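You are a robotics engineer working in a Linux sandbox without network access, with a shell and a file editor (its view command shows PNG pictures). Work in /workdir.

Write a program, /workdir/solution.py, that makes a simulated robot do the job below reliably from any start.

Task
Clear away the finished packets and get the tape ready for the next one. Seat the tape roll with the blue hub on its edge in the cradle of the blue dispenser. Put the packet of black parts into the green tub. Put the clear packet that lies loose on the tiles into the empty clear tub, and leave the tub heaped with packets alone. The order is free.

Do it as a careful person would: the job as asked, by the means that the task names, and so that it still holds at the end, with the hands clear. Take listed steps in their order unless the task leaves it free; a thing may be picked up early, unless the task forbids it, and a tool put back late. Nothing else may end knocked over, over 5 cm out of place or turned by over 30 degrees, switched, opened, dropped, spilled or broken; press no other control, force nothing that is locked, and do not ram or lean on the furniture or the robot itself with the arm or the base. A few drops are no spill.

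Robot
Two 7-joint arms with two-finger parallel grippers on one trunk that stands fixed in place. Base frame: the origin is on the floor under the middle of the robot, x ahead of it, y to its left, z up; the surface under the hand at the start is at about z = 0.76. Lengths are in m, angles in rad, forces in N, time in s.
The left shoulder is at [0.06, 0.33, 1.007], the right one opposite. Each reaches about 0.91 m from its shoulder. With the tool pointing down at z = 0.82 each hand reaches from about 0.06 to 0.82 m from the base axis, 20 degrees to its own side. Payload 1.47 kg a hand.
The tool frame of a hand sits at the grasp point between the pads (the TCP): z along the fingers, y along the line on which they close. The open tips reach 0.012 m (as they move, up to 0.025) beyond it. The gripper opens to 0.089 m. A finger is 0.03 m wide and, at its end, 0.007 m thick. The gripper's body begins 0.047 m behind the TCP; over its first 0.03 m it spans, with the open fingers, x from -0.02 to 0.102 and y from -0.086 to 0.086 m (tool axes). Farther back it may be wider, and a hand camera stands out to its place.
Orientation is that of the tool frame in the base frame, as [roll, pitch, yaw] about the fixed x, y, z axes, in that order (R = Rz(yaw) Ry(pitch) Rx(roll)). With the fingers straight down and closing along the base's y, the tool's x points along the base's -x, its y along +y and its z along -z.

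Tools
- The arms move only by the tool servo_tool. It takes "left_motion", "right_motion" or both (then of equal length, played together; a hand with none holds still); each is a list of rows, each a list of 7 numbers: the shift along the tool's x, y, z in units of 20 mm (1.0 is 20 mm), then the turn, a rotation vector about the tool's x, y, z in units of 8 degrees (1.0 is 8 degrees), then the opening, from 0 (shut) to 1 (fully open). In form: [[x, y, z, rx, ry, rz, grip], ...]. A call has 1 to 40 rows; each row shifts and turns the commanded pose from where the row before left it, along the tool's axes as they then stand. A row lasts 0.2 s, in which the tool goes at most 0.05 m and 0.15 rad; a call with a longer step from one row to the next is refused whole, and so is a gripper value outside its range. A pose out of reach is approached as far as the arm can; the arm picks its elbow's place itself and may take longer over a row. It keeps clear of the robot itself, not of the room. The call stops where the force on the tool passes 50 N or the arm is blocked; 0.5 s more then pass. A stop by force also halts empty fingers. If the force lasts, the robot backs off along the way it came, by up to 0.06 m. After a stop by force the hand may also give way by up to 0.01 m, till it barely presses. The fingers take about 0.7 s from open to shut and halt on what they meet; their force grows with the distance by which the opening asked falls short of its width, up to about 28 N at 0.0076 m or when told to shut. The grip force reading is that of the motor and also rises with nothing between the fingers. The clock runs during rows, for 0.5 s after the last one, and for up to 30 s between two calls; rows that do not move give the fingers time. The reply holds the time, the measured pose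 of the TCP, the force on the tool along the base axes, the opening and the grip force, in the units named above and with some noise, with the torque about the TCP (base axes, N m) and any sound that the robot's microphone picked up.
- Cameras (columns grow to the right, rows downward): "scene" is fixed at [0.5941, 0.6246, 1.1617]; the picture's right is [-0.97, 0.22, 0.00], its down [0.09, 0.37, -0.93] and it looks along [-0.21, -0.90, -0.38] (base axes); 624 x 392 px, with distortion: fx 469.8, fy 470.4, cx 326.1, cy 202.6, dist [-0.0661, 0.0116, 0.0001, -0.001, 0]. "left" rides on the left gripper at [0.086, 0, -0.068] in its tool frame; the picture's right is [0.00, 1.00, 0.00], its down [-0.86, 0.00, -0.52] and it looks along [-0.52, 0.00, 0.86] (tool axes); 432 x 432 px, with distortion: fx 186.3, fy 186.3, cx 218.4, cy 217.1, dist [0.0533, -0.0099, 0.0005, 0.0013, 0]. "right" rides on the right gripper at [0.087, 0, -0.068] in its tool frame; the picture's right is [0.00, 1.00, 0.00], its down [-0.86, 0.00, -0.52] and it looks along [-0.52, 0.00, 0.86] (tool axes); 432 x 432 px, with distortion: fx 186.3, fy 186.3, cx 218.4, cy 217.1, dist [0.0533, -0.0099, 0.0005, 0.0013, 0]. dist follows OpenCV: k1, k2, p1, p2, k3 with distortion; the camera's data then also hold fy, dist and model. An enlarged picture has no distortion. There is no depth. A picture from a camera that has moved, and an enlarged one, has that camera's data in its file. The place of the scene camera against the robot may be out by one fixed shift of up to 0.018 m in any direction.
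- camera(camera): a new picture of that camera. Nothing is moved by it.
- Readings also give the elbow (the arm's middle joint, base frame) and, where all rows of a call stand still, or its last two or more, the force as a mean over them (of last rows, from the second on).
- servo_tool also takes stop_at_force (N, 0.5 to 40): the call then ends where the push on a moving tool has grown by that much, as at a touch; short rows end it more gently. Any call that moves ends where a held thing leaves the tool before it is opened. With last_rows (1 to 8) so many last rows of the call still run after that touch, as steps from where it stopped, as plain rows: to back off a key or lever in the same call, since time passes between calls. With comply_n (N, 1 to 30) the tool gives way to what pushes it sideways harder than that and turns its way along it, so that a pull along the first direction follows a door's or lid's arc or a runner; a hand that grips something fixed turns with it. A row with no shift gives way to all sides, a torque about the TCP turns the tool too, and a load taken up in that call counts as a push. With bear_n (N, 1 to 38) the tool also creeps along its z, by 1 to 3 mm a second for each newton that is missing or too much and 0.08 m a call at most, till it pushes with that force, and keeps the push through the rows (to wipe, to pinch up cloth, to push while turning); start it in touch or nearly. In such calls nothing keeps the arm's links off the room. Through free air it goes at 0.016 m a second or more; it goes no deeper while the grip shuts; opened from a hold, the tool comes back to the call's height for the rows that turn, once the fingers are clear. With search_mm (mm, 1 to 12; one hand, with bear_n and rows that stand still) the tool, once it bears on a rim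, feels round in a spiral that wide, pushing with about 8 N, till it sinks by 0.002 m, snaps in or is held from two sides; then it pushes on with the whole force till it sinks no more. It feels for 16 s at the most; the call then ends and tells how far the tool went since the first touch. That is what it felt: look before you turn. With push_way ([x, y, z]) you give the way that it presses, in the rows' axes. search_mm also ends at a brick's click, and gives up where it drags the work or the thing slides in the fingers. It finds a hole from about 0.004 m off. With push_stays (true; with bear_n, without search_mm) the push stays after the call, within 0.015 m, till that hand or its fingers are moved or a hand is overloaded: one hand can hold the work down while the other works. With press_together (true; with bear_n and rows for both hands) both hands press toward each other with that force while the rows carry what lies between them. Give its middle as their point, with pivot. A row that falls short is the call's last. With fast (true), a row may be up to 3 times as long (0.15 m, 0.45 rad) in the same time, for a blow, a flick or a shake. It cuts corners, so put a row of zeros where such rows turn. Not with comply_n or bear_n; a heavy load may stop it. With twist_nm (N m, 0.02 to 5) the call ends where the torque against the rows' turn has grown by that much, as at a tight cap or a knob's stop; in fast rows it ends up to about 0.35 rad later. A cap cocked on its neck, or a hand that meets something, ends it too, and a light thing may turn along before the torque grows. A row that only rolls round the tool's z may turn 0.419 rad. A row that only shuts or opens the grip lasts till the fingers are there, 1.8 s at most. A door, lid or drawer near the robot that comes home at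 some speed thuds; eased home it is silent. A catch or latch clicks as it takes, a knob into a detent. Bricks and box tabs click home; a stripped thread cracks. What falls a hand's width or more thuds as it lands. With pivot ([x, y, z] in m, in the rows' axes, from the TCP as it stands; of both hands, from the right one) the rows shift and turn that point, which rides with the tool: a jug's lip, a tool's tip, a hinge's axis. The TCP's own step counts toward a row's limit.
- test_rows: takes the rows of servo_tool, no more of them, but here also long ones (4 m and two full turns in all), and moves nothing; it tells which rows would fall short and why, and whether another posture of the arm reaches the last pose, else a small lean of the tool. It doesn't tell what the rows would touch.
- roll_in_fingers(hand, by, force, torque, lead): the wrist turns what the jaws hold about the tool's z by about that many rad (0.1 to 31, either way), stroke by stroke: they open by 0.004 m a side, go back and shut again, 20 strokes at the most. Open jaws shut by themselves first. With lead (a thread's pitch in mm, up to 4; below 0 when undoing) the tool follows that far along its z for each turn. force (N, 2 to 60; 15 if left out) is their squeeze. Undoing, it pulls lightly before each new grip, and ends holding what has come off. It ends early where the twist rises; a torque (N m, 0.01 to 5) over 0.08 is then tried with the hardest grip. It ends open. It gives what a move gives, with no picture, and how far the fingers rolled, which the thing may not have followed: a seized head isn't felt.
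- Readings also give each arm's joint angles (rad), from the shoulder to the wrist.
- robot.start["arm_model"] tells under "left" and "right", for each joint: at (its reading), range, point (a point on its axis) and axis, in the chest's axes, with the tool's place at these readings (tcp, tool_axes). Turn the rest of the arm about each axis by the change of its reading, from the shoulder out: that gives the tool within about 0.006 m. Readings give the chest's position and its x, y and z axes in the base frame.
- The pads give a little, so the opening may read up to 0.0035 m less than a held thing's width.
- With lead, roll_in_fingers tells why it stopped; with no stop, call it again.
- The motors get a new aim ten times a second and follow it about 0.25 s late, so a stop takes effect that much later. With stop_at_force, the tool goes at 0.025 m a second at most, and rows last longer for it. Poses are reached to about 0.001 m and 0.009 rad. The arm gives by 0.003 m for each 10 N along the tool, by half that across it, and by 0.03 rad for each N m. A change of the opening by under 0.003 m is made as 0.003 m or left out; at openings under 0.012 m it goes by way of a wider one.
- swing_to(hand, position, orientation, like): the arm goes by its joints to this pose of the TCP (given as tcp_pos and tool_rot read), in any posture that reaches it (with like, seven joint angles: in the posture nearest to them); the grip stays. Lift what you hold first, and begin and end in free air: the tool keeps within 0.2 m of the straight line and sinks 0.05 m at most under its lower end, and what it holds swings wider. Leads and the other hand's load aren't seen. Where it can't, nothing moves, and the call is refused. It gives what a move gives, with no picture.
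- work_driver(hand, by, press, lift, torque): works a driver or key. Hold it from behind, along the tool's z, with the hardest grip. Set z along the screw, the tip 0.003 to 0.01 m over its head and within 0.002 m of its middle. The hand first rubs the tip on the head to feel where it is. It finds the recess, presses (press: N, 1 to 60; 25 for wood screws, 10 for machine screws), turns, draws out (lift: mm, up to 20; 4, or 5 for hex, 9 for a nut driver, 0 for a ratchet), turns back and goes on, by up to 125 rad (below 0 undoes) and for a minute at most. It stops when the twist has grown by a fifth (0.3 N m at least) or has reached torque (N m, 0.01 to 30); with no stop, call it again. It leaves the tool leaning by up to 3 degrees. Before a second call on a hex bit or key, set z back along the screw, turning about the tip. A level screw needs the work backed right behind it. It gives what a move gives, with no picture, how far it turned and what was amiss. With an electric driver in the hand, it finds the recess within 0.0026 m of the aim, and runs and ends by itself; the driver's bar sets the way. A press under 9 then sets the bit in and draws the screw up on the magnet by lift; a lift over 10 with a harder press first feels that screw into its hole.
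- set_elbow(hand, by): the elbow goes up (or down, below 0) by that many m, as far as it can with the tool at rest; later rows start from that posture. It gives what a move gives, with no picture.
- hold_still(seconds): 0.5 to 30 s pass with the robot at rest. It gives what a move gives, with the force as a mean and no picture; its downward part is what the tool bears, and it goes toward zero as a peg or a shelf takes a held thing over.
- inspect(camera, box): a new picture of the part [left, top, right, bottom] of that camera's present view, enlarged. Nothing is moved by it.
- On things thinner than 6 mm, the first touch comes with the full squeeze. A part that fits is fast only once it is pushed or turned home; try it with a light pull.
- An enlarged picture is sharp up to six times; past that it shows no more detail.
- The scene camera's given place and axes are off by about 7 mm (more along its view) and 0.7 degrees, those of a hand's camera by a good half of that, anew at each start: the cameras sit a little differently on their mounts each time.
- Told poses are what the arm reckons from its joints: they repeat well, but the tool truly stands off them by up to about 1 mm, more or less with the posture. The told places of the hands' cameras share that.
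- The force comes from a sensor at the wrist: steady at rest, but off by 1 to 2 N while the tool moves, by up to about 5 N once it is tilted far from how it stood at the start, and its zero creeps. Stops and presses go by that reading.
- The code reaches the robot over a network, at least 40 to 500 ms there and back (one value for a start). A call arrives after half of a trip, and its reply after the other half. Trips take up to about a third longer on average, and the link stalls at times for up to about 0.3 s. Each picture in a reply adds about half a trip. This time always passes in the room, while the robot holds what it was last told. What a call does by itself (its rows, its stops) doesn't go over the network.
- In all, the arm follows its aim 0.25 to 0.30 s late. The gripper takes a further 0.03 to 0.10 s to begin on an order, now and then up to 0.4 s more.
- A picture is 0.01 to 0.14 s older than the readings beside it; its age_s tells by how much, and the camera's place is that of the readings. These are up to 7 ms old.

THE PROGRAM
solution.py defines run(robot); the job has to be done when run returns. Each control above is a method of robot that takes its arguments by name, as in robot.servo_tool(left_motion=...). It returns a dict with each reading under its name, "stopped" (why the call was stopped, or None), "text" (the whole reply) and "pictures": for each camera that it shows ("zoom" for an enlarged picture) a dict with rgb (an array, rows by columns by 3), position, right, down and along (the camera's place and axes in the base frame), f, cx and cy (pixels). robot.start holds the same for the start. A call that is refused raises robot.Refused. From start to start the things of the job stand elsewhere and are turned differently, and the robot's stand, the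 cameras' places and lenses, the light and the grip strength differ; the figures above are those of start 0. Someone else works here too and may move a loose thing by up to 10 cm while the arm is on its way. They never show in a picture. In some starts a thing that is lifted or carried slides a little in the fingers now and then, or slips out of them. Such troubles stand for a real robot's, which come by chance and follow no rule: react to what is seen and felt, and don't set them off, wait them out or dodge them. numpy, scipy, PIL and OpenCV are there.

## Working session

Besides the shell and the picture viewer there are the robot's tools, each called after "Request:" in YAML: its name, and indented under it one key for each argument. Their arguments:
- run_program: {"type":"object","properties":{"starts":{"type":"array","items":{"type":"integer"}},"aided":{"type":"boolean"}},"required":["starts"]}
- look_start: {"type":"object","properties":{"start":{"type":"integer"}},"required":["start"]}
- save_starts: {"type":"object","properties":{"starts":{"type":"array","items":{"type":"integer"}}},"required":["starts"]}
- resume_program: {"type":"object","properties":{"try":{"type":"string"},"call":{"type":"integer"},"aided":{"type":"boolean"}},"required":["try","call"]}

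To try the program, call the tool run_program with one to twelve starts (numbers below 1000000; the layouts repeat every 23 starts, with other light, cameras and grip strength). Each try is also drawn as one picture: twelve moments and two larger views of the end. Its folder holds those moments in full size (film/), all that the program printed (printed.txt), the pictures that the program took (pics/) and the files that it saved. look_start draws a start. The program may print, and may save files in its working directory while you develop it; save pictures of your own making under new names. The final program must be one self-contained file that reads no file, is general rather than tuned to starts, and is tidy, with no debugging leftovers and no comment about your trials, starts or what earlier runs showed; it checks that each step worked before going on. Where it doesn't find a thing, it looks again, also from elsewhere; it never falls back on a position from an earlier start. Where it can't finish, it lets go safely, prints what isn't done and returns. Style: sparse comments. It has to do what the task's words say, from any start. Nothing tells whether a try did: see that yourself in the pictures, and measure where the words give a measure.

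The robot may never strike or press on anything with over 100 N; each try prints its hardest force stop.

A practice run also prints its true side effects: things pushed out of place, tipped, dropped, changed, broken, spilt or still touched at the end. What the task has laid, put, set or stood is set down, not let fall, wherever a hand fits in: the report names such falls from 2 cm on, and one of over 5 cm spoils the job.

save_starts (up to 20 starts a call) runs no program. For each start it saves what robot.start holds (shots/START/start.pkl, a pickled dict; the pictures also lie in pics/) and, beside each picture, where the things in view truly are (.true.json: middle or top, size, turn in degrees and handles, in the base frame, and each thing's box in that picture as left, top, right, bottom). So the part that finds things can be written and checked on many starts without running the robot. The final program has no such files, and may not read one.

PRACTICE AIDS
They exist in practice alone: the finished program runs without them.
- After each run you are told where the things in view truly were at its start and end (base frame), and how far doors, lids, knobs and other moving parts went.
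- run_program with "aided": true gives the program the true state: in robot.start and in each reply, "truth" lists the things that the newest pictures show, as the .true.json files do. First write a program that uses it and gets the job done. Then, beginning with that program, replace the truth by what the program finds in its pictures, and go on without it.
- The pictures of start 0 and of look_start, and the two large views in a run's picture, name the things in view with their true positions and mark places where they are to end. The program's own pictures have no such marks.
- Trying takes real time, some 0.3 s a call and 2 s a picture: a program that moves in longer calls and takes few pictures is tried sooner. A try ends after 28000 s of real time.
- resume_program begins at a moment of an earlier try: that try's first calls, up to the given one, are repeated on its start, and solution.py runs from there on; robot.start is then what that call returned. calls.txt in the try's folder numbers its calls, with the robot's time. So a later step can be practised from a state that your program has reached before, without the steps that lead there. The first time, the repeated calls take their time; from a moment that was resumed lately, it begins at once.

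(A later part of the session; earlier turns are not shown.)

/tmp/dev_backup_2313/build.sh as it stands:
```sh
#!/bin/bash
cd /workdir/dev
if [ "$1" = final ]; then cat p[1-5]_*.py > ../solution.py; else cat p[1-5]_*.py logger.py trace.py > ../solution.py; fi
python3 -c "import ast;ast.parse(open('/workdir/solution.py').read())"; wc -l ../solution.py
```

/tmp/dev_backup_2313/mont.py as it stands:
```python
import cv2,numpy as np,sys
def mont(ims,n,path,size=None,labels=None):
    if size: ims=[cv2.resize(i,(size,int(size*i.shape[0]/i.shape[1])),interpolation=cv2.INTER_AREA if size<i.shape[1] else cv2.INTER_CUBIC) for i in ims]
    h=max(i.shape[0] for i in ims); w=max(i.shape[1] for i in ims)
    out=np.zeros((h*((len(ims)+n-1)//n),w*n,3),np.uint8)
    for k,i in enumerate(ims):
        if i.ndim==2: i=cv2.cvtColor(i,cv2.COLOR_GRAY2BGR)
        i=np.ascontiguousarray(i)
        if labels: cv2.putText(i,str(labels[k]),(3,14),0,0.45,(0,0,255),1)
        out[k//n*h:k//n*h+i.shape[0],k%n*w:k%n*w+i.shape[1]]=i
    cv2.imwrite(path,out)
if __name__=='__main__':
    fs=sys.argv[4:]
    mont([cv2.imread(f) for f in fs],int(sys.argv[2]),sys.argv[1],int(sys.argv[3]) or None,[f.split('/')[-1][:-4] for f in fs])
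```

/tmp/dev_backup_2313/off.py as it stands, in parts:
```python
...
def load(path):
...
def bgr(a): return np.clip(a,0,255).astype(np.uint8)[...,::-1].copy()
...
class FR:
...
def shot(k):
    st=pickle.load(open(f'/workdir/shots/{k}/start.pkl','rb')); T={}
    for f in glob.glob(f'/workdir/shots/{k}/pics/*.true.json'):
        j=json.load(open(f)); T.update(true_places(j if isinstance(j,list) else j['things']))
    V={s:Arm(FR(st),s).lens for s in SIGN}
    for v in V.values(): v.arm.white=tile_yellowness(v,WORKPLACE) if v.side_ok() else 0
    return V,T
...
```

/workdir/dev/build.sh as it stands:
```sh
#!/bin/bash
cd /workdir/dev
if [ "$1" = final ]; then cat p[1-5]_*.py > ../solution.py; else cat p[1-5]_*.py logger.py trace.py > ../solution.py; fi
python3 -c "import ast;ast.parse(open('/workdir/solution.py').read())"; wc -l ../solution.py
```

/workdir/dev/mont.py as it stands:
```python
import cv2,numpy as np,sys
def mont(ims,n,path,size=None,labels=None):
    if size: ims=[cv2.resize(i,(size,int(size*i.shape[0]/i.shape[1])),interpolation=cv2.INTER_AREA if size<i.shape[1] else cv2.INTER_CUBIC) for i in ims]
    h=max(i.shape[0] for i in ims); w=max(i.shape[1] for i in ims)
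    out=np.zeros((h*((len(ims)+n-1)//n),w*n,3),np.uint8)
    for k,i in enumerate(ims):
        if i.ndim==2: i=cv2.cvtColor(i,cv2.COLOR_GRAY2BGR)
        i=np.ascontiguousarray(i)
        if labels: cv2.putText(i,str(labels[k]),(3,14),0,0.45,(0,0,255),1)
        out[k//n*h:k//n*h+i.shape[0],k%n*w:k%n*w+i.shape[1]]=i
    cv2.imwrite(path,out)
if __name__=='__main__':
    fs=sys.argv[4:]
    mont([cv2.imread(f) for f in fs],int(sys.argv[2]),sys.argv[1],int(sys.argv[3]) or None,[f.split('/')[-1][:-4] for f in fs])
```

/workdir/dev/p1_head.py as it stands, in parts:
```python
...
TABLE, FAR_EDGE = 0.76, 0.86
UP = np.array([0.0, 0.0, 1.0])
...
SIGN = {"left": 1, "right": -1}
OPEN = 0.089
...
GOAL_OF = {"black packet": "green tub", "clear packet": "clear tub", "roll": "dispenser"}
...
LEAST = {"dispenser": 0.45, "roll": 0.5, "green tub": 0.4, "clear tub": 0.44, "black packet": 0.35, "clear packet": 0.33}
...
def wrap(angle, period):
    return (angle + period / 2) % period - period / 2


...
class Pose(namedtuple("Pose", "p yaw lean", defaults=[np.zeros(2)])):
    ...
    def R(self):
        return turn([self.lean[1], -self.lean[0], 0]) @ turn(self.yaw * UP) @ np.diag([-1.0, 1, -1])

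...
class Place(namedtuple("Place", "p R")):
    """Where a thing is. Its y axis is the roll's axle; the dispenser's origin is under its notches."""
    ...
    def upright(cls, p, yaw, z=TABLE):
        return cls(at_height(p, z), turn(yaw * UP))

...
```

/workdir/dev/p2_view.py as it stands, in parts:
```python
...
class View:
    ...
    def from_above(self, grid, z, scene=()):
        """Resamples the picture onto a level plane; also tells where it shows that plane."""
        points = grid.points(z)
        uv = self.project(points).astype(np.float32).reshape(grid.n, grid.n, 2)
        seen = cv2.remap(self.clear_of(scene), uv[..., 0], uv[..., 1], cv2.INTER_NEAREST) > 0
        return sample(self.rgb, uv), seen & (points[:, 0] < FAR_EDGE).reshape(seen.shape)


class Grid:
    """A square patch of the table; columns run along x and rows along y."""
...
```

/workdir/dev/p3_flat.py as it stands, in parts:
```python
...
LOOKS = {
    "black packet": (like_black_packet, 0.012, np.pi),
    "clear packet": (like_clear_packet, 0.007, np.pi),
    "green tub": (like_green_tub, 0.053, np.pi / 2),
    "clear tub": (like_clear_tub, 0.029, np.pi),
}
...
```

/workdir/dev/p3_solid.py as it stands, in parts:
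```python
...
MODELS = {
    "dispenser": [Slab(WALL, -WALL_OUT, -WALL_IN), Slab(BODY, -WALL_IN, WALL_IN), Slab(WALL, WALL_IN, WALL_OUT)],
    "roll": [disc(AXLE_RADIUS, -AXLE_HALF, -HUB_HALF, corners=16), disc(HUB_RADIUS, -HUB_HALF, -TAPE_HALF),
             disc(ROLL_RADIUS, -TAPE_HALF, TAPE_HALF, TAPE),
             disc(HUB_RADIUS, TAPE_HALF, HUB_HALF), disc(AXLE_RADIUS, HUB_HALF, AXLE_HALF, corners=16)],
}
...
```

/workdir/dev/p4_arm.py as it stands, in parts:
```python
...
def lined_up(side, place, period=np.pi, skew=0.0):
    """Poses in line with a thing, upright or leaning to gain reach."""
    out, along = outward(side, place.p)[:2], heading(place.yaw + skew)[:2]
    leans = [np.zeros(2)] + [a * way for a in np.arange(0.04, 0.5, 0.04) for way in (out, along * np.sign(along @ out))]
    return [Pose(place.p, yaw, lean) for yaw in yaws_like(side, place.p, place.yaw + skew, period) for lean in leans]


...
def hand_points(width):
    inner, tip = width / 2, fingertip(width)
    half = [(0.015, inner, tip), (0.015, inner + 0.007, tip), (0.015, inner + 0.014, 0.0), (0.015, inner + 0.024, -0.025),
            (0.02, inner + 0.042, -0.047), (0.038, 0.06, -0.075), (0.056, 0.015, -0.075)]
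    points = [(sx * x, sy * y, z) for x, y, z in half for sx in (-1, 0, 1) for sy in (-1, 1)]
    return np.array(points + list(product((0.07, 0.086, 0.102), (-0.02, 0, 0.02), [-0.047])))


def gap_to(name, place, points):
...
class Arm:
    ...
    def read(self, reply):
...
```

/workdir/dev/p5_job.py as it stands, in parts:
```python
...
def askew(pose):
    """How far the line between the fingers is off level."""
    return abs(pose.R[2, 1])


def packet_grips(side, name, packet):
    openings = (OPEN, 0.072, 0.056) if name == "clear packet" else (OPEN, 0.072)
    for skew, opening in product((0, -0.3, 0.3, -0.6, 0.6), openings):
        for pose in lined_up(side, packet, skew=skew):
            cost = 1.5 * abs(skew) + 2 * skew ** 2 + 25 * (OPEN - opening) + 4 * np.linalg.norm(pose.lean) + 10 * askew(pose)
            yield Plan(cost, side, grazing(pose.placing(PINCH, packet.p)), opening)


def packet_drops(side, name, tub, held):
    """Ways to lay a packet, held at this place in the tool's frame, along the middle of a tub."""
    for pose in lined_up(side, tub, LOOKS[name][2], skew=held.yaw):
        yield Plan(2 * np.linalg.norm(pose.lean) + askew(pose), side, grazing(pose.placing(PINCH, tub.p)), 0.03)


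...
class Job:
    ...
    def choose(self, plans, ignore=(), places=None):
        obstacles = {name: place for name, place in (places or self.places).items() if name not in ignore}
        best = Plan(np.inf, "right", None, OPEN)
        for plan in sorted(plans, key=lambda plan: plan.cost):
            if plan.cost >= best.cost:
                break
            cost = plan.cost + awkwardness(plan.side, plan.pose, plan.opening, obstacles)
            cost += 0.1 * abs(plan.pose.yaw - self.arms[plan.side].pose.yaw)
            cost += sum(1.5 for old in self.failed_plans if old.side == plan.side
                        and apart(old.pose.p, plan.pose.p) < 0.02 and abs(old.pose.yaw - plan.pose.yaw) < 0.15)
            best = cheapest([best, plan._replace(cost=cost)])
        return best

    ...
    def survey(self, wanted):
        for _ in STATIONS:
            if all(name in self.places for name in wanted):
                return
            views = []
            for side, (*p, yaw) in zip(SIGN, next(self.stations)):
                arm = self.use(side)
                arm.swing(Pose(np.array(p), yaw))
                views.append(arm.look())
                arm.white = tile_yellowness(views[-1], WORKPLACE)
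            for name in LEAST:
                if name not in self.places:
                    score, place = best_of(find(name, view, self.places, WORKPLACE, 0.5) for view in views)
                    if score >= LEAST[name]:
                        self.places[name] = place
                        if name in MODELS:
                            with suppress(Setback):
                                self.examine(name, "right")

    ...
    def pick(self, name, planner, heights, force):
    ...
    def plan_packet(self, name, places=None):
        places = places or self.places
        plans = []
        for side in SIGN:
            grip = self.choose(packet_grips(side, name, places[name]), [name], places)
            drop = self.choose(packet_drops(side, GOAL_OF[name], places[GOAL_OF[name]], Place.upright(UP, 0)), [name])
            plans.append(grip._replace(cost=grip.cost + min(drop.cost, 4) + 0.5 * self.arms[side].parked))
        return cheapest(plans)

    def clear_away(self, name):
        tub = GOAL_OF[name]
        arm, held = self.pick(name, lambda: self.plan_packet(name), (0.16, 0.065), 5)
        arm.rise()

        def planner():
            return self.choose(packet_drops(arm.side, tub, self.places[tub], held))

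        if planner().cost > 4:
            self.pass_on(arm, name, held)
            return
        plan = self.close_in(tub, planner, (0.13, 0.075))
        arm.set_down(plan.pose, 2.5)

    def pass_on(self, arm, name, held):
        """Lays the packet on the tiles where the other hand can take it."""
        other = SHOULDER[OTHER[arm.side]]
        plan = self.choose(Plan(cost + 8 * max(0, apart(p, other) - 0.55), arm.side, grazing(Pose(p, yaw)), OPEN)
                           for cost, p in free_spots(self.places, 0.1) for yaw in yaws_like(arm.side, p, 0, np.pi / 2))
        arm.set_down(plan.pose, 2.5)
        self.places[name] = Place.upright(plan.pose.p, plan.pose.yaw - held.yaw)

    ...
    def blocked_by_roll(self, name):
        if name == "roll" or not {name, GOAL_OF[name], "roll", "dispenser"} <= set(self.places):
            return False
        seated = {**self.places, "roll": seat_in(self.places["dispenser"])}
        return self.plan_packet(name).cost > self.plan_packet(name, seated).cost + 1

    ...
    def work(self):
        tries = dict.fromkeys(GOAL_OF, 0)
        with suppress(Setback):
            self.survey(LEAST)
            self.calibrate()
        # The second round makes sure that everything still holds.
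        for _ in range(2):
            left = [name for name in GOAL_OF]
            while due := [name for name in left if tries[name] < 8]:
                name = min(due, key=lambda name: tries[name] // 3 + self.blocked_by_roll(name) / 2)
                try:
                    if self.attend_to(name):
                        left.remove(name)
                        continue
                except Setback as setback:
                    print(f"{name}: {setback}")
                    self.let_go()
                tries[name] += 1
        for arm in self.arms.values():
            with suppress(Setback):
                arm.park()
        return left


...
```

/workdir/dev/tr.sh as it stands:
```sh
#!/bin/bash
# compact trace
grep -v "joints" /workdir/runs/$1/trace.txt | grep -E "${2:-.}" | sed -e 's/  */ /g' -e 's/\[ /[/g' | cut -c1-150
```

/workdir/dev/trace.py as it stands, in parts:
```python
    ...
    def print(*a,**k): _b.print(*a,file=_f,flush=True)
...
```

View /tmp/a.png

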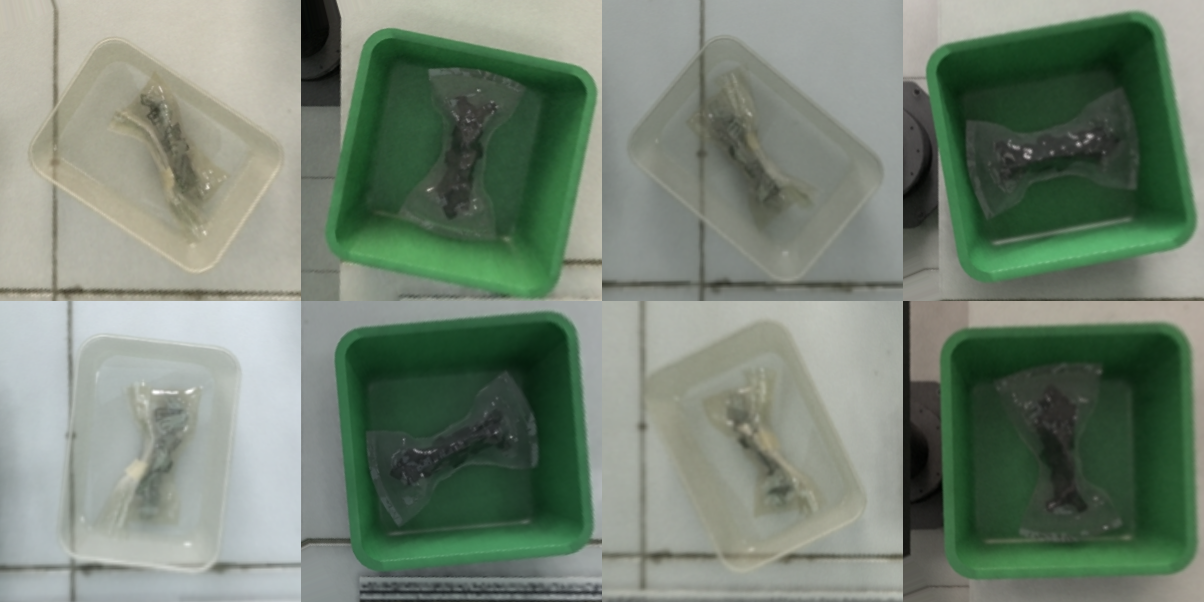

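```bash
cd /workdir/dev && python3 - <<'EOF'
def sub(f,a,b,n=1):
    s=open(f).read(); assert s.count(a)>=1,(f,a); open(f,'w').write(s.replace(a,b) if n==0 else s.replace(a,b,n))
sub('p5_job.py','''def packet_drops(side, name, tub, held):
    """Ways to lay a packet, held at this place in the tool's frame, along the middle of a tub."""
    for pose in lined_up(side, tub, LOOKS[name][2], skew=held.yaw):''','''def packet_drops(side, name, tub):
    """Ways to lay a packet, which lines up with the jaws that pinch it, along the middle of a tub."""
    for pose in lined_up(side, tub, LOOKS[name][2]):''')
sub('p5_job.py',', places[GOAL_OF[name]], Place.upright(UP, 0))',', places[GOAL_OF[name]])')
sub('p5_job.py','arm, held = self.pick(name, lambda: self.plan_packet(name), (0.16, 0.065), 5)','arm, _ = self.pick(name, lambda: self.plan_packet(name), (0.16, 0.065), 5)')
sub('p5_job.py','self.places[tub], held))','self.places[tub]))')
sub('p5_job.py','self.pass_on(arm, name, held)','self.pass_on(arm, name)')
sub('p5_job.py','def pass_on(self, arm, name, held):','def pass_on(self, arm, name):')
sub('p5_job.py','plan.pose.yaw - held.yaw)','plan.pose.yaw)')
sub('p5_job.py','if score >= LEAST[name]:\n                        self.places[name] = place\n                        if name in MODELS:','if score >= (0.3 if name in MODELS else LEAST[name]):\n                        self.places[name] = place\n                        if name in MODELS:')
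sub('p5_job.py','tries[name] < 8','tries[name] < 18')
EOF
cat > evalplan.py <<'EOF'
exec(open('/workdir/dev/off.py').read())
for k in (map(int,sys.argv[1:]) if sys.argv[1:] else range(23)):
    st=pickle.load(open(f'/workdir/shots/{k}/start.pkl','rb')); T=shot(k)[1]
    J=Job(FR(st)); J.places=T; line=f'{k:2d}'; t0=time.time()
    if len(T)<6: print(k,'missing',set(LEAST)-set(T)); continue
    for n in ['clear packet'] if sys.argv[1:] else TUB_FOR:
      for p in ([J.choose(packet_grips(s,n,T[n]),[n]) for s in SIGN] if sys.argv[1:] else [J.plan_packet(n)]):
        d=J.choose(packet_drops(p.side,TUB_FOR[n],T[TUB_FOR[n]]),[n])
        pts=p.pose.p+hand_points(p.opening)@p.pose.R.T; gap=min((gap_to(a,b,pts),a) for a,b in T.items() if a!=n)
        line+=' | %s %s %.1f op%.0f ln %.2f ask %.2f sk %.1f gap %.0f %s drop %.1f l%.2f b%d'%(n[0],p.side[0],p.cost,p.opening*1000,np.linalg.norm(p.pose.lean),askew(p.pose),wrap(p.pose.yaw-T[n].yaw,np.pi),gap[0]*1000,gap[1][:5],d.cost,np.linalg.norm(d.pose.lean),J.blocked_by_roll(n))
    print(line)
EOF
python3 evalplan.py; python3 evalplan.py 5 12
```

```text
 0 | b r 0.3 op89 ln 0.00 ask 0.00 sk 0.0 gap 132 roll drop 0.1 l0.00 b0 | c l 0.4 op89 ln 0.00 ask 0.00 sk 0.0 gap 30 green drop 0.3 l0.00 b0
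 1 | b l 0.2 op89 ln 0.00 ask 0.00 sk 0.0 gap 92 green drop 0.1 l0.00 b0 | c l 1.7 op56 ln 0.12 ask 0.00 sk 0.0 gap 17 roll drop 0.2 l0.00 b0
 2 | b r 0.4 op89 ln 0.00 ask 0.00 sk 0.0 gap 89 roll drop 0.1 l0.00 b0 | c r 0.4 op89 ln 0.00 ask 0.00 sk 0.0 gap 51 clear drop 0.3 l0.00 b0
 3 | b l 0.3 op89 ln 0.00 ask 0.00 sk 0.0 gap 96 green drop 0.2 l0.00 b0 | c l 0.5 op89 ln 0.00 ask 0.00 sk 0.0 gap 55 dispe drop 0.3 l0.00 b0
 4 | b r 0.2 op89 ln 0.00 ask 0.00 sk 0.0 gap 89 roll drop 0.0 l0.00 b0 | c r 0.2 op89 ln 0.00 ask 0.00 sk 0.0 gap 19 green drop 0.1 l0.00 b0
 5 | b r 0.5 op89 ln 0.00 ask 0.00 sk 0.0 gap 125 roll drop 0.3 l0.00 b0 | c l 2.8 op89 ln 0.48 ask 0.00 sk 0.0 gap 43 dispe drop 0.1 l0.00 b0
 6 | b r 0.4 op89 ln 0.00 ask 0.00 sk 0.0 gap 121 green drop 0.1 l0.00 b0 | c l 0.2 op89 ln 0.00 ask 0.00 sk 0.0 gap 21 green drop 0.1 l0.00 b0
 7 | b l 0.4 op89 ln 0.00 ask 0.00 sk 0.0 gap 100 green drop 0.1 l0.00 b0 | c l 0.3 op89 ln 0.00 ask 0.00 sk 0.0 gap 20 clear drop 0.2 l0.00 b0
 8 | b r 0.1 op89 ln 0.00 ask 0.00 sk 0.0 gap 135 clear drop 0.0 l0.00 b0 | c r 1.4 op89 ln 0.08 ask 0.00 sk 0.3 gap 19 dispe drop 0.1 l0.00 b0
 9 | b r 0.6 op89 ln 0.00 ask 0.00 sk 0.0 gap 66 roll drop 0.3 l0.00 b0 | c l 0.3 op89 ln 0.00 ask 0.00 sk 0.0 gap 33 dispe drop 0.2 l0.00 b0
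10 | b r 0.2 op89 ln 0.00 ask 0.00 sk 0.0 gap 58 roll drop 0.1 l0.00 b0 | c r 1.1 op89 ln 0.16 ask 0.00 sk 0.0 gap 33 clear drop 0.2 l0.00 b0
11 | b r 0.1 op89 ln 0.00 ask 0.00 sk 0.0 gap 46 green drop 0.0 l0.00 b0 | c r 0.2 op89 ln 0.00 ask 0.00 sk 0.0 gap 54 dispe drop 0.0 l0.00 b0
12 | b l 0.1 op89 ln 0.00 ask 0.00 sk 0.0 gap 54 green drop 0.0 l0.00 b0 | c r 1.8 op89 ln 0.16 ask 0.00 sk -0.3 gap 22 dispe drop 0.4 l0.08 b0
13 | b r 0.1 op89 ln 0.00 ask 0.00 sk 0.0 gap 26 green drop 0.0 l0.00 b0 | c l 0.3 op89 ln 0.00 ask 0.00 sk 0.0 gap 44 green drop 0.2 l0.00 b0
14 | b l 0.4 op89 ln 0.00 ask 0.00 sk 0.0 gap 115 roll drop 0.2 l0.00 b0 | c l 4.2 op56 ln 0.08 ask 0.00 sk 0.0 gap 5 roll drop 0.1 l0.00 b1
15 | b r 0.3 op89 ln 0.00 ask 0.00 sk 0.0 gap 112 green drop 0.1 l0.00 b0 | c r 1.5 op72 ln 0.00 ask 0.00 sk 0.0 gap 15 dispe drop 0.2 l0.04 b0
16 | b r 0.7 op89 ln 0.08 ask 0.00 sk 0.0 gap 19 roll drop 0.3 l0.00 b0 | c l 0.3 op89 ln 0.00 ask 0.00 sk 0.0 gap 63 dispe drop 0.2 l0.00 b0
17 | b r 0.2 op89 ln 0.00 ask 0.00 sk 0.0 gap 99 dispe drop 0.0 l0.00 b0 | c l 2.3 op89 ln 0.08 ask 0.00 sk -0.6 gap 18 roll drop 0.3 l0.00 b1
18 | b r 0.1 op89 ln 0.00 ask 0.00 sk 0.0 gap 72 roll drop 0.0 l0.00 b0 | c r 0.6 op72 ln 0.00 ask 0.00 sk 0.0 gap 20 dispe drop 0.1 l0.00 b0
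19 | b l 0.2 op89 ln 0.00 ask 0.00 sk 0.0 gap 90 green drop 0.1 l0.00 b0 | c r 0.7 op89 ln 0.00 ask 0.00 sk 0.0 gap 54 dispe drop 0.5 l0.12 b0
20 | b r 0.9 op89 ln 0.00 ask 0.00 sk 0.0 gap 97 roll drop 0.8 l0.00 b0 | c l 0.5 op89 ln 0.00 ask 0.00 sk 0.0 gap 28 dispe drop 0.3 l0.00 b0
21 | b r 0.3 op89 ln 0.00 ask 0.00 sk -0.0 gap 63 roll drop 0.1 l0.00 b0 | c r 0.5 op89 ln 0.00 ask 0.00 sk 0.0 gap 17 dispe drop 0.2 l0.00 b0
22 | b l 0.2 op89 ln 0.00 ask 0.00 sk 0.0 gap 22 roll drop 0.1 l0.00 b0 | c l 1.8 op89 ln 0.00 ask 0.00 sk 0.6 gap 19 roll drop 0.1 l0.00 b1
 5 | c l 2.7 op89 ln 0.48 ask 0.00 sk 0.0 gap 43 dispe drop 0.1 l0.00 b0 | c r 2.5 op89 ln 0.24 ask 0.00 sk 0.3 gap 23 dispe drop 0.4 l0.00 b0
12 | c l 1.8 op72 ln 0.20 ask 0.00 sk 0.0 gap 20 dispe drop 0.1 l0.00 b0 | c r 1.3 op89 ln 0.16 ask 0.00 sk -0.3 gap 22 dispe drop 0.4 l0.08 b0
```

```bash
cd /workdir/dev && python3 - <<'EOF'
def sub(f,a,b,n=1):
    s=open(f).read(); assert s.count(a)>=1,(f,a); open(f,'w').write(s.replace(a,b) if n==0 else s.replace(a,b,n))
sub('p5_job.py','''            cost = 1.5 * abs(skew) + 2 * skew ** 2 + 25 * (OPEN - opening) + 4 * np.linalg.norm(pose.lean) + 10 * askew(pose)
''','''            lean = np.linalg.norm(pose.lean)
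            cost = 1.5 * abs(skew) + 2 * skew ** 2 + 25 * (OPEN - opening) + 3 * lean + 12 * lean ** 2 + 10 * askew(pose)
''')
EOF
./build.sh
```

```text
1296 ../solution.py
```

Request:
run_program:
  starts: [15,16,17,18,19,20,21,22]
  aided: true

```text
start 15: the program ran to its end; ended at 314 s after 206 calls; force stops 0; side effects: none; picture: runs/017_start15/film.png
truly, at the start (base frame, m): tape roll middle [0.539, -0.106, 0.806], turned 151.0 degrees; tape dispenser cradle top [0.68, -0.17, 0.772], turned -90.0 degrees; sleeve packet middle [0.265, -0.35, 0.774], turned -1.0 degrees; green tub middle [0.357, -0.046, 0.787], turned 8.0 degrees; clear tab packet middle [0.692, -0.037, 0.769], turned 3.0 degrees; clear five-packet tub middle [0.616, 0.117, 0.775], turned -89.0 degrees; brown tab packet middle [0.737, 0.165, 0.795], turned -83.0 degrees; brown tab packet middle [0.745, 0.173, 0.77], turned 91.0 degrees; brown tab packet middle [0.756, 0.172, 0.782], turned -87.0 degrees; brown tab packet middle [0.798, 0.197, 0.791], turned -82.0 degrees; clear eight-packet tub middle [0.798, 0.174, 0.775], turned -89.0 degrees; brown tab packet middle [0.801, 0.174, 0.77], turned -89.0 degrees
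truly, at the end (base frame, m): tape roll middle [0.68, -0.17, 0.818], turned 90.0 degrees; tape dispenser cradle top [0.68, -0.17, 0.772], turned -90.0 degrees; sleeve packet middle [0.265, -0.35, 0.774], turned -1.0 degrees; green tub middle [0.357, -0.046, 0.787], turned 8.0 degrees; clear tab packet middle [0.613, 0.116, 0.772]; clear five-packet tub middle [0.616, 0.116, 0.775], turned -89.0 degrees
truly, parts that move: carton flap turns from 0 (shut) to 80 (open) degrees: -0.1 at the start, -0.1 to -0.1 on the way, -0.1 at the end
 39.2 black packet: the black packet is not where it was
 70.4 black packet: no hand can get at the black packet
 83.4 black packet: no hand can get at the black packet
174.1 black packet: no hand can get at the black packet
176.3 black packet: the green tub is not where it was
201.8 black packet: no hand can get at the black packet
204.0 black packet: the green tub is not where it was
258.6 black packet: no hand can get at the black packet
263.3 black packet: no hand can get at the black packet
266.7 black packet: no hand can get at the black packet
270.3 black packet: no hand can get at the black packet
273.8 black packet: no hand can get at the black packet
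277.4 black packet: no hand can get at the black packet
280.9 black packet: no hand can get at the black packet
284.4 black packet: no hand can get at the black packet
288.0 black packet: no hand can get at the black packet
291.5 black packet: no hand can get at the black packet
295.0 black packet: no hand can get at the black packet
314.0 Not done: the black packet is not in the green tub.
314.0 END cpu 44

start 16: the program ran to its end; ended at 192 s after 112 calls; force stops 0; side effects: none; picture: runs/017_start16/film.png
truly, at the start (base frame, m): tape roll middle [0.64, -0.256, 0.806], turned 173.0 degrees; tape dispenser cradle top [0.73, -0.12, 0.772], turned -90.0 degrees; sleeve packet middle [0.512, -0.267, 0.774], turned 155.0 degrees; green tub middle [0.367, 0.067, 0.787], turned 68.0 degrees; clear tab packet middle [0.622, 0.031, 0.769], turned -101.0 degrees; clear five-packet tub middle [0.601, 0.23, 0.775], turned 11.0 degrees
truly, at the end (base frame, m): tape roll middle [0.729, -0.121, 0.817], turned -90.0 degrees; tape dispenser cradle top [0.73, -0.12, 0.772], turned -90.0 degrees; sleeve packet middle [0.364, 0.064, 0.778]; green tub middle [0.366, 0.068, 0.787], turned 68.0 degrees; clear tab packet middle [0.603, 0.231, 0.771]; clear five-packet tub middle [0.6, 0.232, 0.775], turned 12.0 degrees
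truly, parts that move: carton flap turns from 0 (shut) to 80 (open) degrees: -0.1 at the start, -0.1 to -0.1 on the way, -0.1 at the end; top left drawer slides from 0 (shut) to 380 (open) mm: 0 at the start, 0 to 0 on the way, 0 at the end
192.1 Done: both packets are in their tubs and the roll is seated.
192.1 END cpu 13

start 17: the program ran to its end; ended at 208 s after 128 calls; force stops 0; side effects: none; picture: runs/017_start17/film.png
truly, at the start (base frame, m): tape roll middle [0.664, -0.062, 0.806], turned -12.0 degrees; tape dispenser cradle top [0.73, -0.17, 0.772], turned -90.0 degrees; sleeve packet middle [0.526, -0.349, 0.774], turned -179.0 degrees; green tub middle [0.366, 0.142, 0.787], turned 99.0 degrees; clear tab packet middle [0.548, -0.038, 0.769], turned -106.0 degrees; clear five-packet tub middle [0.579, 0.178, 0.775], turned 101.0 degrees; brown tab packet middle [0.786, 0.165, 0.795], turned -83.0 degrees; brown tab packet middle [0.795, 0.173, 0.77], turned 91.0 degrees
truly, at the end (base frame, m): tape roll middle [0.731, -0.169, 0.818], turned -90.0 degrees; tape dispenser cradle top [0.73, -0.17, 0.772], turned -90.0 degrees; sleeve packet middle [0.371, 0.143, 0.779]; green tub middle [0.366, 0.142, 0.787], turned 99.0 degrees; clear tab packet middle [0.579, 0.177, 0.773]; clear five-packet tub middle [0.58, 0.178, 0.775], turned 100.0 degrees
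truly, parts that move: carton flap turns from 0 (shut) to 80 (open) degrees: -0.1 at the start, -0.1 to -0.1 on the way, -0.1 at the end; top left drawer slides from 0 (shut) to 380 (open) mm: 0 at the start, 0 to 0 on the way, 0 at the end
 85.0 roll: stopped in row 6 (right hand): the held thing left the tool; the commanded pose is now the measured one
208.2 Done: both packets are in their tubs and the roll is seated.
208.2 END cpu 16

start 18: the program ran to its end; ended at 190 s after 109 calls; force stops 0; side effects: none; picture: runs/017_start18/film.png
truly, at the start (base frame, m): tape roll middle [0.586, -0.305, 0.806], turned -120.0 degrees; tape dispenser cradle top [0.68, -0.17, 0.772], turned -90.0 degrees; sleeve packet middle [0.393, -0.352, 0.774], turned -146.0 degrees; green tub middle [0.301, 0.003, 0.787], turned 84.0 degrees; clear tab packet middle [0.561, -0.17, 0.769], turned -74.0 degrees; clear five-packet tub middle [0.589, 0.135, 0.775], turned -129.0 degrees; brown tab packet middle [0.737, 0.165, 0.795], turned -83.0 degrees; tape strip middle [0.68, -0.252, 0.836], turned -90.0 degrees; brown tab packet middle [0.745, 0.173, 0.77], turned 91.0 degrees; brown tab packet middle [0.756, 0.172, 0.782], turned -87.0 degrees; blue tape dispenser middle [0.68, -0.202, 0.798], turned -90.0 degrees; brown tab packet middle [0.798, 0.197, 0.791], turned -82.0 degrees; clear eight-packet tub middle [0.798, 0.174, 0.775], turned -89.0 degrees
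truly, at the end (base frame, m): tape roll middle [0.681, -0.169, 0.818], turned -90.0 degrees; tape dispenser cradle top [0.68, -0.17, 0.772], turned -90.0 degrees; sleeve packet middle [0.3, 0.001, 0.778]; green tub middle [0.301, 0.003, 0.787], turned 84.0 degrees; clear tab packet middle [0.585, 0.142, 0.772]; clear five-packet tub middle [0.59, 0.134, 0.775], turned -129.0 degrees
truly, parts that move: carton flap turns from 0 (shut) to 80 (open) degrees: -0.1 at the start, -0.1 to -0.1 on the way, -0.1 at the end
190.4 Done: both packets are in their tubs and the roll is seated.
190.4 END cpu 14

start 19: the program ran to its end; ended at 182 s after 108 calls; force stops 0; side effects: none; picture: runs/017_start19/film.png
truly, at the start (base frame, m): tape roll middle [0.556, -0.267, 0.806], turned 131.0 degrees; tape dispenser cradle top [0.73, -0.22, 0.772], turned -90.0 degrees; sleeve packet middle [0.357, -0.173, 0.774], turned 115.0 degrees; green tub middle [0.393, 0.108, 0.787], turned 124.0 degrees; clear tab packet middle [0.646, -0.087, 0.769], turned -95.0 degrees; clear five-packet tub middle [0.621, 0.138, 0.775], turned -79.0 degrees; tape strip middle [0.73, -0.302, 0.836], turned -90.0 degrees; blue tape dispenser middle [0.73, -0.252, 0.798], turned -90.0 degrees
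truly, at the end (base frame, m): tape roll middle [0.731, -0.219, 0.818], turned 90.0 degrees; tape dispenser cradle top [0.73, -0.22, 0.772], turned -90.0 degrees; sleeve packet middle [0.391, 0.109, 0.778]; green tub middle [0.393, 0.108, 0.787], turned 124.0 degrees; clear tab packet middle [0.63, 0.131, 0.773]; clear five-packet tub middle [0.622, 0.139, 0.775], turned -79.0 degrees
truly, parts that move: carton flap turns from 0 (shut) to 80 (open) degrees: -0.1 at the start, -0.1 to -0.1 on the way, -0.1 at the end
181.8 Done: both packets are in their tubs and the roll is seated.
181.8 END cpu 13

start 20: the program ran to its end; ended at 207 s after 109 calls; force stops 0; side effects: none; picture: runs/017_start20/film.png
truly, at the start (base frame, m): tape roll middle [0.555, -0.185, 0.806], turned 156.0 degrees; tape dispenser cradle top [0.73, -0.12, 0.772], turned -90.0 degrees; sleeve packet middle [0.405, -0.293, 0.774], turned 141.0 degrees; green tub middle [0.353, 0.2, 0.787], turned -173.0 degrees; clear tab packet middle [0.664, 0.035, 0.769], turned 143.0 degrees; clear five-packet tub middle [0.616, 0.231, 0.775], turned -113.0 degrees
truly, at the end (base frame, m): tape roll middle [0.73, -0.12, 0.818], turned -90.0 degrees; tape dispenser cradle top [0.73, -0.12, 0.772], turned -90.0 degrees; sleeve packet middle [0.351, 0.2, 0.777]; green tub middle [0.353, 0.2, 0.787], turned -173.0 degrees; clear tab packet middle [0.614, 0.234, 0.772]; clear five-packet tub middle [0.617, 0.233, 0.775], turned -113.0 degrees
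truly, parts that move: carton flap turns from 0 (shut) to 80 (open) degrees: -0.1 at the start, -0.1 to -0.1 on the way, -0.1 at the end
206.8 Done: both packets are in their tubs and the roll is seated.
206.8 END cpu 13

start 21: the program ran to its end; ended at 179 s after 109 calls; force stops 0; side effects: none; picture: runs/017_start21/film.png
truly, at the start (base frame, m): tape roll middle [0.607, -0.31, 0.806], turned -171.0 degrees; tape dispenser cradle top [0.73, -0.17, 0.772], turned -90.0 degrees; sleeve packet middle [0.436, -0.224, 0.774], turned -3.0 degrees; green tub middle [0.354, 0.144, 0.787], turned 112.0 degrees; clear tab packet middle [0.618, -0.108, 0.769], turned 104.0 degrees; clear five-packet tub middle [0.528, 0.128, 0.775], turned 4.0 degrees; brown tab packet middle [0.787, 0.165, 0.795], turned -83.0 degrees; brown tab packet middle [0.795, 0.173, 0.77], turned 91.0 degrees
truly, at the end (base frame, m): tape roll middle [0.73, -0.169, 0.818], turned -90.0 degrees; tape dispenser cradle top [0.73, -0.17, 0.772], turned -90.0 degrees; sleeve packet middle [0.359, 0.145, 0.778]; green tub middle [0.354, 0.144, 0.787], turned 112.0 degrees; clear tab packet middle [0.531, 0.131, 0.771]; clear five-packet tub middle [0.529, 0.127, 0.775], turned 4.0 degrees
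truly, parts that move: carton flap turns from 0 (shut) to 80 (open) degrees: -0.1 at the start, -0.1 to -0.1 on the way, -0.1 at the end
179.0 Done: both packets are in their tubs and the roll is seated.
179.0 END cpu 14

start 22: the program ran to its end; ended at 171 s after 118 calls; force stops 0; side effects: none; picture: runs/017_start22/film.png
truly, at the start (base frame, m): tape roll middle [0.546, -0.139, 0.806], turned 31.0 degrees; tape dispenser cradle top [0.68, -0.12, 0.772], turned -90.0 degrees; sleeve packet middle [0.399, -0.157, 0.774], turned -17.0 degrees; green tub middle [0.336, 0.145, 0.787], turned -125.0 degrees; clear tab packet middle [0.562, -0.025, 0.769], turned 14.0 degrees; clear five-packet tub middle [0.597, 0.169, 0.775], turned -22.0 degrees; brown tab packet middle [0.737, 0.215, 0.795], turned -83.0 degrees; tape strip middle [0.68, -0.202, 0.836], turned -90.0 degrees; brown tab packet middle [0.745, 0.223, 0.77], turned 91.0 degrees; brown tab packet middle [0.756, 0.222, 0.782], turned -87.0 degrees; blue tape dispenser middle [0.68, -0.152, 0.798], turned -90.0 degrees
truly, at the end (base frame, m): tape roll middle [0.68, -0.12, 0.818], turned 90.0 degrees; tape dispenser cradle top [0.68, -0.12, 0.772], turned -90.0 degrees; sleeve packet middle [0.339, 0.149, 0.778]; green tub middle [0.336, 0.145, 0.787], turned -125.0 degrees; clear tab packet middle [0.595, 0.172, 0.773]; clear five-packet tub middle [0.596, 0.171, 0.775], turned -21.0 degrees
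truly, parts that move: carton flap turns from 0 (shut) to 80 (open) degrees: -0.1 at the start, -0.1 to -0.1 on the way, -0.1 at the end
 40.2 MOVED black packet [ 0.399 -0.157  0.76 ] [ 0.385 -0.119  0.76 ] at see black packet
 42.0 MOVED black packet [ 0.385 -0.119  0.76 ] [ 0.366 -0.066  0.76 ] at see black packet
 42.0 black packet: the black packet has moved
171.1 Done: both packets are in their tubs and the roll is seated.
171.1 END cpu 16
```

```bash
cd /workdir/dev && ./tr.sh 017_start15 'black|green|SHORT|SWING' | head -70
```

```text
 2.8 SWING right [0.299 -0.581 1.08 ] yaw -1.55 [-0.62, -0.452, -0.147, 2.145, -0.065, 1.445, -2.334]
 3.9 SWING left [0.45 0.121 1.111] yaw 0.10 [0.454, -0.117, 0.037, 1.758, 0.003, 1.494, -2.555]
 6.9 SWING left [0.301 0.58 1.08 ] yaw 1.55 [-0.611, -0.452, -0.148, 2.147, -0.065, 1.442, -2.332]
 9.5 SWING right [0.45 -0.251 1.11 ] yaw -0.10 [0.213, -0.26, -0.01, 1.901, -0.002, 1.501, -2.838]
 17.1 find green tub l z1.11 #3 0.85 [0.359 -0.045 0.76 ] 8 err [2. 1.1 0. ] -0
 17.1 find green tub r z1.11 #3 0.82 [0.348 -0.039 0.76 ] 8 err [-8.4 8.1 0. ] -0
 17.1 find black packet l z1.11 #3 0.12 [0.352 0.032 0.76 ] 8 err [383.6 -80.3 0. ] -81
 17.1 find black packet r z1.11 #3 0.77 [0.253 -0.351 0.76 ] -245 err [-1.5 11.8 0. ] 26
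 32.5 ATTEND black packet
 36.4 find green tub r z0.96 #8 0.91 [0.357 -0.047 0.76 ] 8 err [0. -0.9 0. ] -0
 39.2 find black packet r z0.95 #9 0.31 [0.157 -0.393 0.76 ] -260 err [-44.5 107.4 0. ] 11
 39.2 PRINT black packet: the black packet is not where it was
 39.2 ATTEND black packet
 43.1 find green tub r z0.96 #10 0.91 [0.357 -0.047 0.76 ] 8 err [0. -0.9 0. ] -0
 49.2 SWING right [0.299 -0.581 1.08 ] yaw -4.28 [-0.904, -0.447, 0.073, 2.145, 0.035, 1.445, 0.293]
 53.8 SWING left [0.58 0.081 1.06 ] yaw 3.00 [0.414, 0.36, 0.042, 1.307, -0.01, 1.473, 0.312]
 56.3 SWING left [0.3 0.58 1.08] yaw 3.00 [-0.653, -0.449, -0.119, 2.145, -0.052, 1.443, -0.892]
 59.2 SWING right [0.6 -0.25 1.06] yaw -3.00 [0.134, 0.236, 0.016, 1.482, -0.007, 1.422, 0.01]
 59.2 find black packet l z1.06 #12 0.22 [0.206 -0.273 0.76 ] 38 err [75.9 60.3 0. ] -51
 59.2 find black packet r z1.06 #12 0.62 [0.206 0.226 0.76 ] -228 err [574.9 68.9 0. ] 43
 62.7 SWING right [0.3 -0.58 1.08] yaw -3.00 [-0.649, -0.452, -0.12, 2.149, -0.052, 1.44, -0.888]
 65.6 find black packet l z0.95 #13 0.36 [0.149 0.364 0.76 ] 80 err [711.8 128.2 0. ] -9
 68.8 SHORT left [0.149 0.364 0.946] yaw 3.94 [0. 0.] e 0.066 a 0.64 [0.016, -1.532, 0.12, 2.965, 0.126, 1.705, 0.117]
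 68.8 find black packet l z0.95 #14 0.59 [0.039 0.422 0.76 ] -220 err [768.4 239.4 0. ] 51
 70.4 SHORT left [0.039 0.422 0.946] yaw 2.44 [0. 0.] e 0.180 a 0.72 [0.017, -1.531, 0.122, 2.964, 0.126, 1.705, 0.115]
 70.4 find black packet l z0.95 #15 0.59 [0.039 0.422 0.76 ] -220 err [768.4 239.4 0. ] 51
 70.4 PRINT black packet: no hand can get at the black packet
 70.4 ATTEND black packet
 74.7 find green tub l z0.96 #16 0.90 [0.355 -0.047 0.76 ] 8 err [-2. -0.9 0. ] -0
 79.0 SWING left [0.325 -0.051 1.05 ] yaw 3.22 [0.887, -0.051, 0.073, 1.861, 0.003, 1.335, 1.035]
 81.8 SHORT left [0.039 0.422 0.946] yaw 2.44 [0. 0.] e 0.185 a 0.21 [0.958, -1.566, -0.096, 2.866, -0.099, 1.834, 0.485]
 81.8 find black packet l z0.98 #17 0.64 [0.109 0.403 0.76 ] -188 err [750. 169. 0.] 83
 83.4 SHORT left [0.109 0.403 0.946] yaw 3.61 [0. 0.] e 0.143 a 0.88 [0.958, -1.562, -0.094, 2.864, -0.099, 1.834, 0.487]
 83.4 find black packet l z0.98 #18 0.63 [0.111 0.403 0.76 ] -188 err [749.8 167. 0. ] 83
 83.4 PRINT black packet: no hand can get at the black packet
121.0 SWING left [0.3 0.58 1.08] yaw 3.14 [-0.672, -0.447, -0.105, 2.143, -0.042, 1.445, -0.761]
157.5 ATTEND black packet
161.4 find green tub r z0.96 #34 0.91 [0.357 -0.045 0.76 ] 8 err [0. 1.1 0. ] -0
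166.7 SWING right [0.3 -0.58 1.08] yaw -1.55 [-0.614, -0.449, -0.148, 2.142, -0.065, 1.447, -2.334]
168.9 SHORT left [0.111 0.403 0.946] yaw 3.61 [0. 0.] e 0.032 a 0.05 [-0.84, -1.491, -0.037, 2.918, -0.037, 1.716, -0.436]
168.9 find black packet l z0.96 #35 0.35 [0.145 0.431 0.76 ] 50 err [779. 133.1 0. ] -39
171.1 find black packet l z0.95 #36 0.42 [-0.003 0.44 0.76 ] 30 err [785.4 281.6 0. ] -59
172.6 SHORT left [-0.003 0.44 0.946] yaw 4.27 [0. 0.] e 0.129 a 0.18 [-1.044, -1.489, 0.023, 2.962, 0.024, 1.667, -0.129]
172.6 find black packet l z0.95 #37 0.43 [-0.054 0.429 0.76 ] 40 err [773.3 332.1 0. ] -49
174.1 SHORT left [-0.054 0.429 0.946] yaw 3.24 [0. 0.] e 0.179 a 0.69 [-1.042, -1.487, 0.023, 2.962, 0.024, 1.667, -0.129]
174.1 find black packet l z0.95 #38 0.45 [-0.058 0.428 0.76 ] 42 err [772. 336.4 0. ] -47
174.1 PRINT black packet: no hand can get at the black packet
174.1 ATTEND black packet
176.3 SHORT left [0.338 -0.069 0.96 ] yaw 4.05 [0. 0.] e 0.543 a 0.00 [-1.04, -1.491, 0.026, 2.964, 0.028, 1.67, -0.127]
176.3 find green tub l z0.95 #39 0.39 [0.351 0.035 0.76 ] 5 err [5.6 80.9 0. ] -3
176.3 PRINT black packet: the green tub is not where it was
176.3 ATTEND black packet
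180.7 SWING left [0.42 -0.001 1.079] yaw 1.40 [0.649, 0.037, 0.096, 1.676, -0.003, 1.431, -0.995]
183.3 SWING left [0.3 0.58 1.08] yaw 1.54 [-0.607, -0.452, -0.155, 2.145, -0.066, 1.443, -2.339]
185.6 SWING right [0.449 -0.381 1.08 ] yaw -1.40 [-0.115, -0.293, -0.012, 2.019, -0.005, 1.415, -1.868]
185.6 find green tub l z1.08 #41 0.80 [0.355 -0.045 0.76 ] 8 err [-1.5 1.1 0. ] -0
185.6 find green tub r z1.08 #41 0.31 [0.703 -0.198 0.76 ] 7 err [321.3 -198.6 0. ] -1
189.3 find green tub r z0.96 #42 0.91 [0.357 -0.045 0.76 ] 8 err [0.5 1.1 0. ] -0
194.1 SWING right [0.301 -0.579 1.079] yaw -1.55 [-0.613, -0.452, -0.147, 2.149, -0.065, 1.442, -2.332]
198.6 find black packet l z0.95 #43 0.59 [0.091 0.415 0.76 ] -230 err [761.6 186.9 0. ] 41
200.3 SHORT left [0.091 0.415 0.946] yaw 4.81 [0. 0.] e 0.137 a 1.06 [-2.423, -1.377, 0.012, 2.944, 0.01, 1.573, -2.154]
200.3 find black packet l z0.95 #44 0.68 [0.107 0.416 0.76 ] -225 err [763.2 171.3 0. ] 46
201.8 SHORT left [0.107 0.416 0.946] yaw 4.89 [0. 0.] e 0.152 a 1.14 [-2.423, -1.377, 0.012, 2.944, 0.01, 1.573, -2.155]
201.8 find black packet l z0.95 #45 0.67 [0.107 0.416 0.76 ] -225 err [763.2 171.3 0. ] 46
201.8 PRINT black packet: no hand can get at the black packet
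201.8 ATTEND black packet
204.0 SHORT left [0.328 -0.053 0.96 ] yaw 3.41 [0. 0.] e 0.606 a 0.00 [-2.423, -1.377, 0.012, 2.944, 0.01, 1.573, -2.155]
204.0 find green tub l z0.95 #46 0.00 None 
204.0 PRINT black packet: the green tub is not where it was
204.0 ATTEND black packet
```

View /workdir/runs/017_start15/film.png

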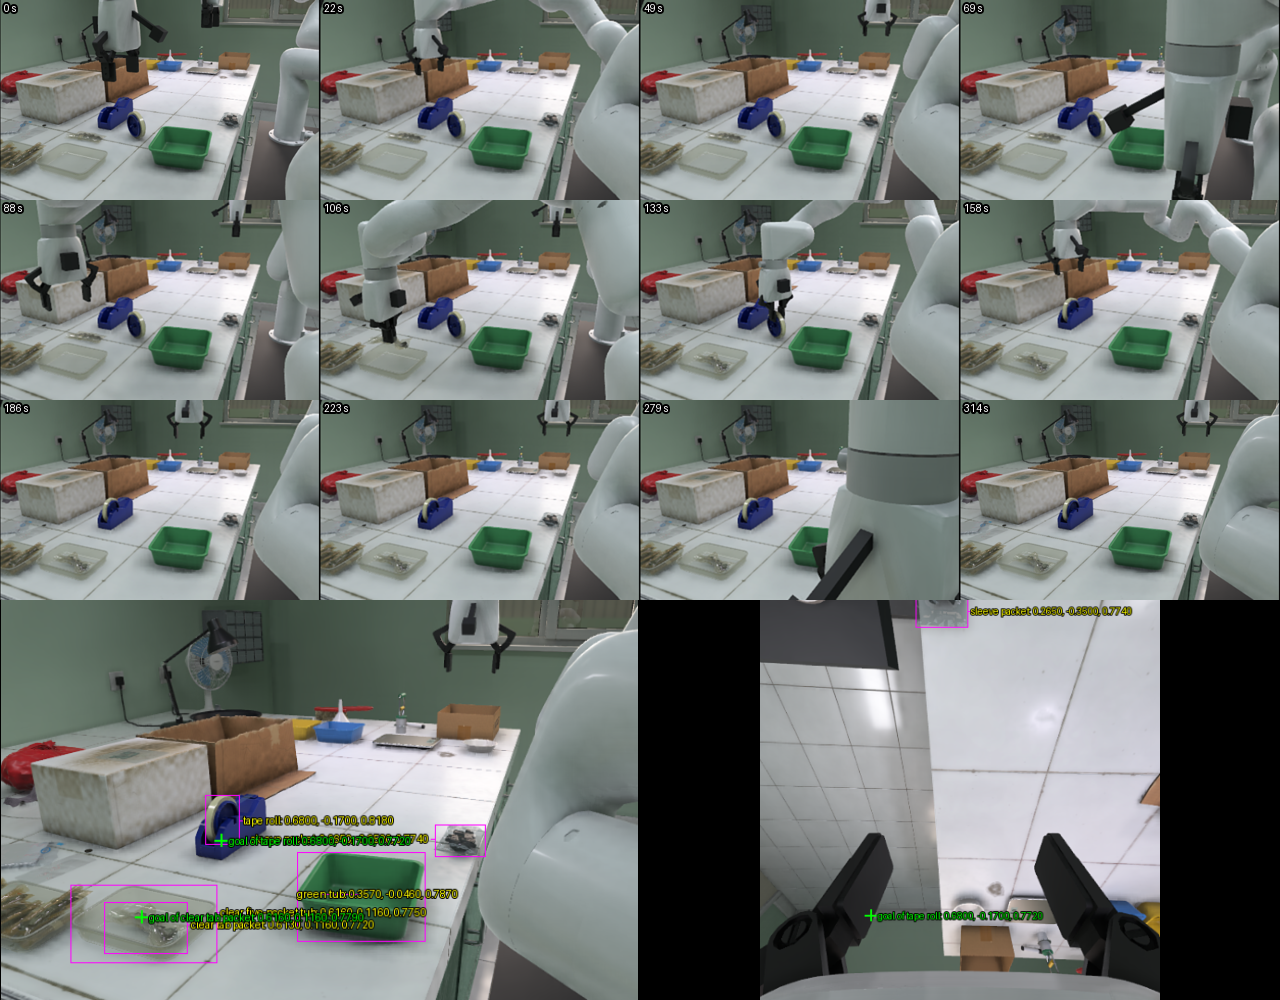

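```bash
cd /workdir/dev && cat > /tmp/v.py <<'EOF'
exec(open('/workdir/dev/off.py').read())
ims=[]
V=load('/workdir/runs/017_start15/log.pkl')
W=load('/workdir/runs/016_start8/log.pkl')
for v in [V[0],V[1],V[9],V[11],V[12],W[0],W[1],W[27],W[28],W[39],W[40],[v for v in W if v.tag=='see black packet'][0]]:
    g=Grid([0.45,-0.1],0.45,0.003); rgb,seen=v.from_above(g,TABLE); im=bgr(rgb*(0.4+0.6*seen[...,None]))
    for x in (0.2,0.3): im[::4,int((x-g.corner[0])/g.cell)]=(0,0,255)
    ims.append(im)
mont(ims,4,'/tmp/a.png')
EOF
python3 /tmp/v.py
```

```text
(no output)
```

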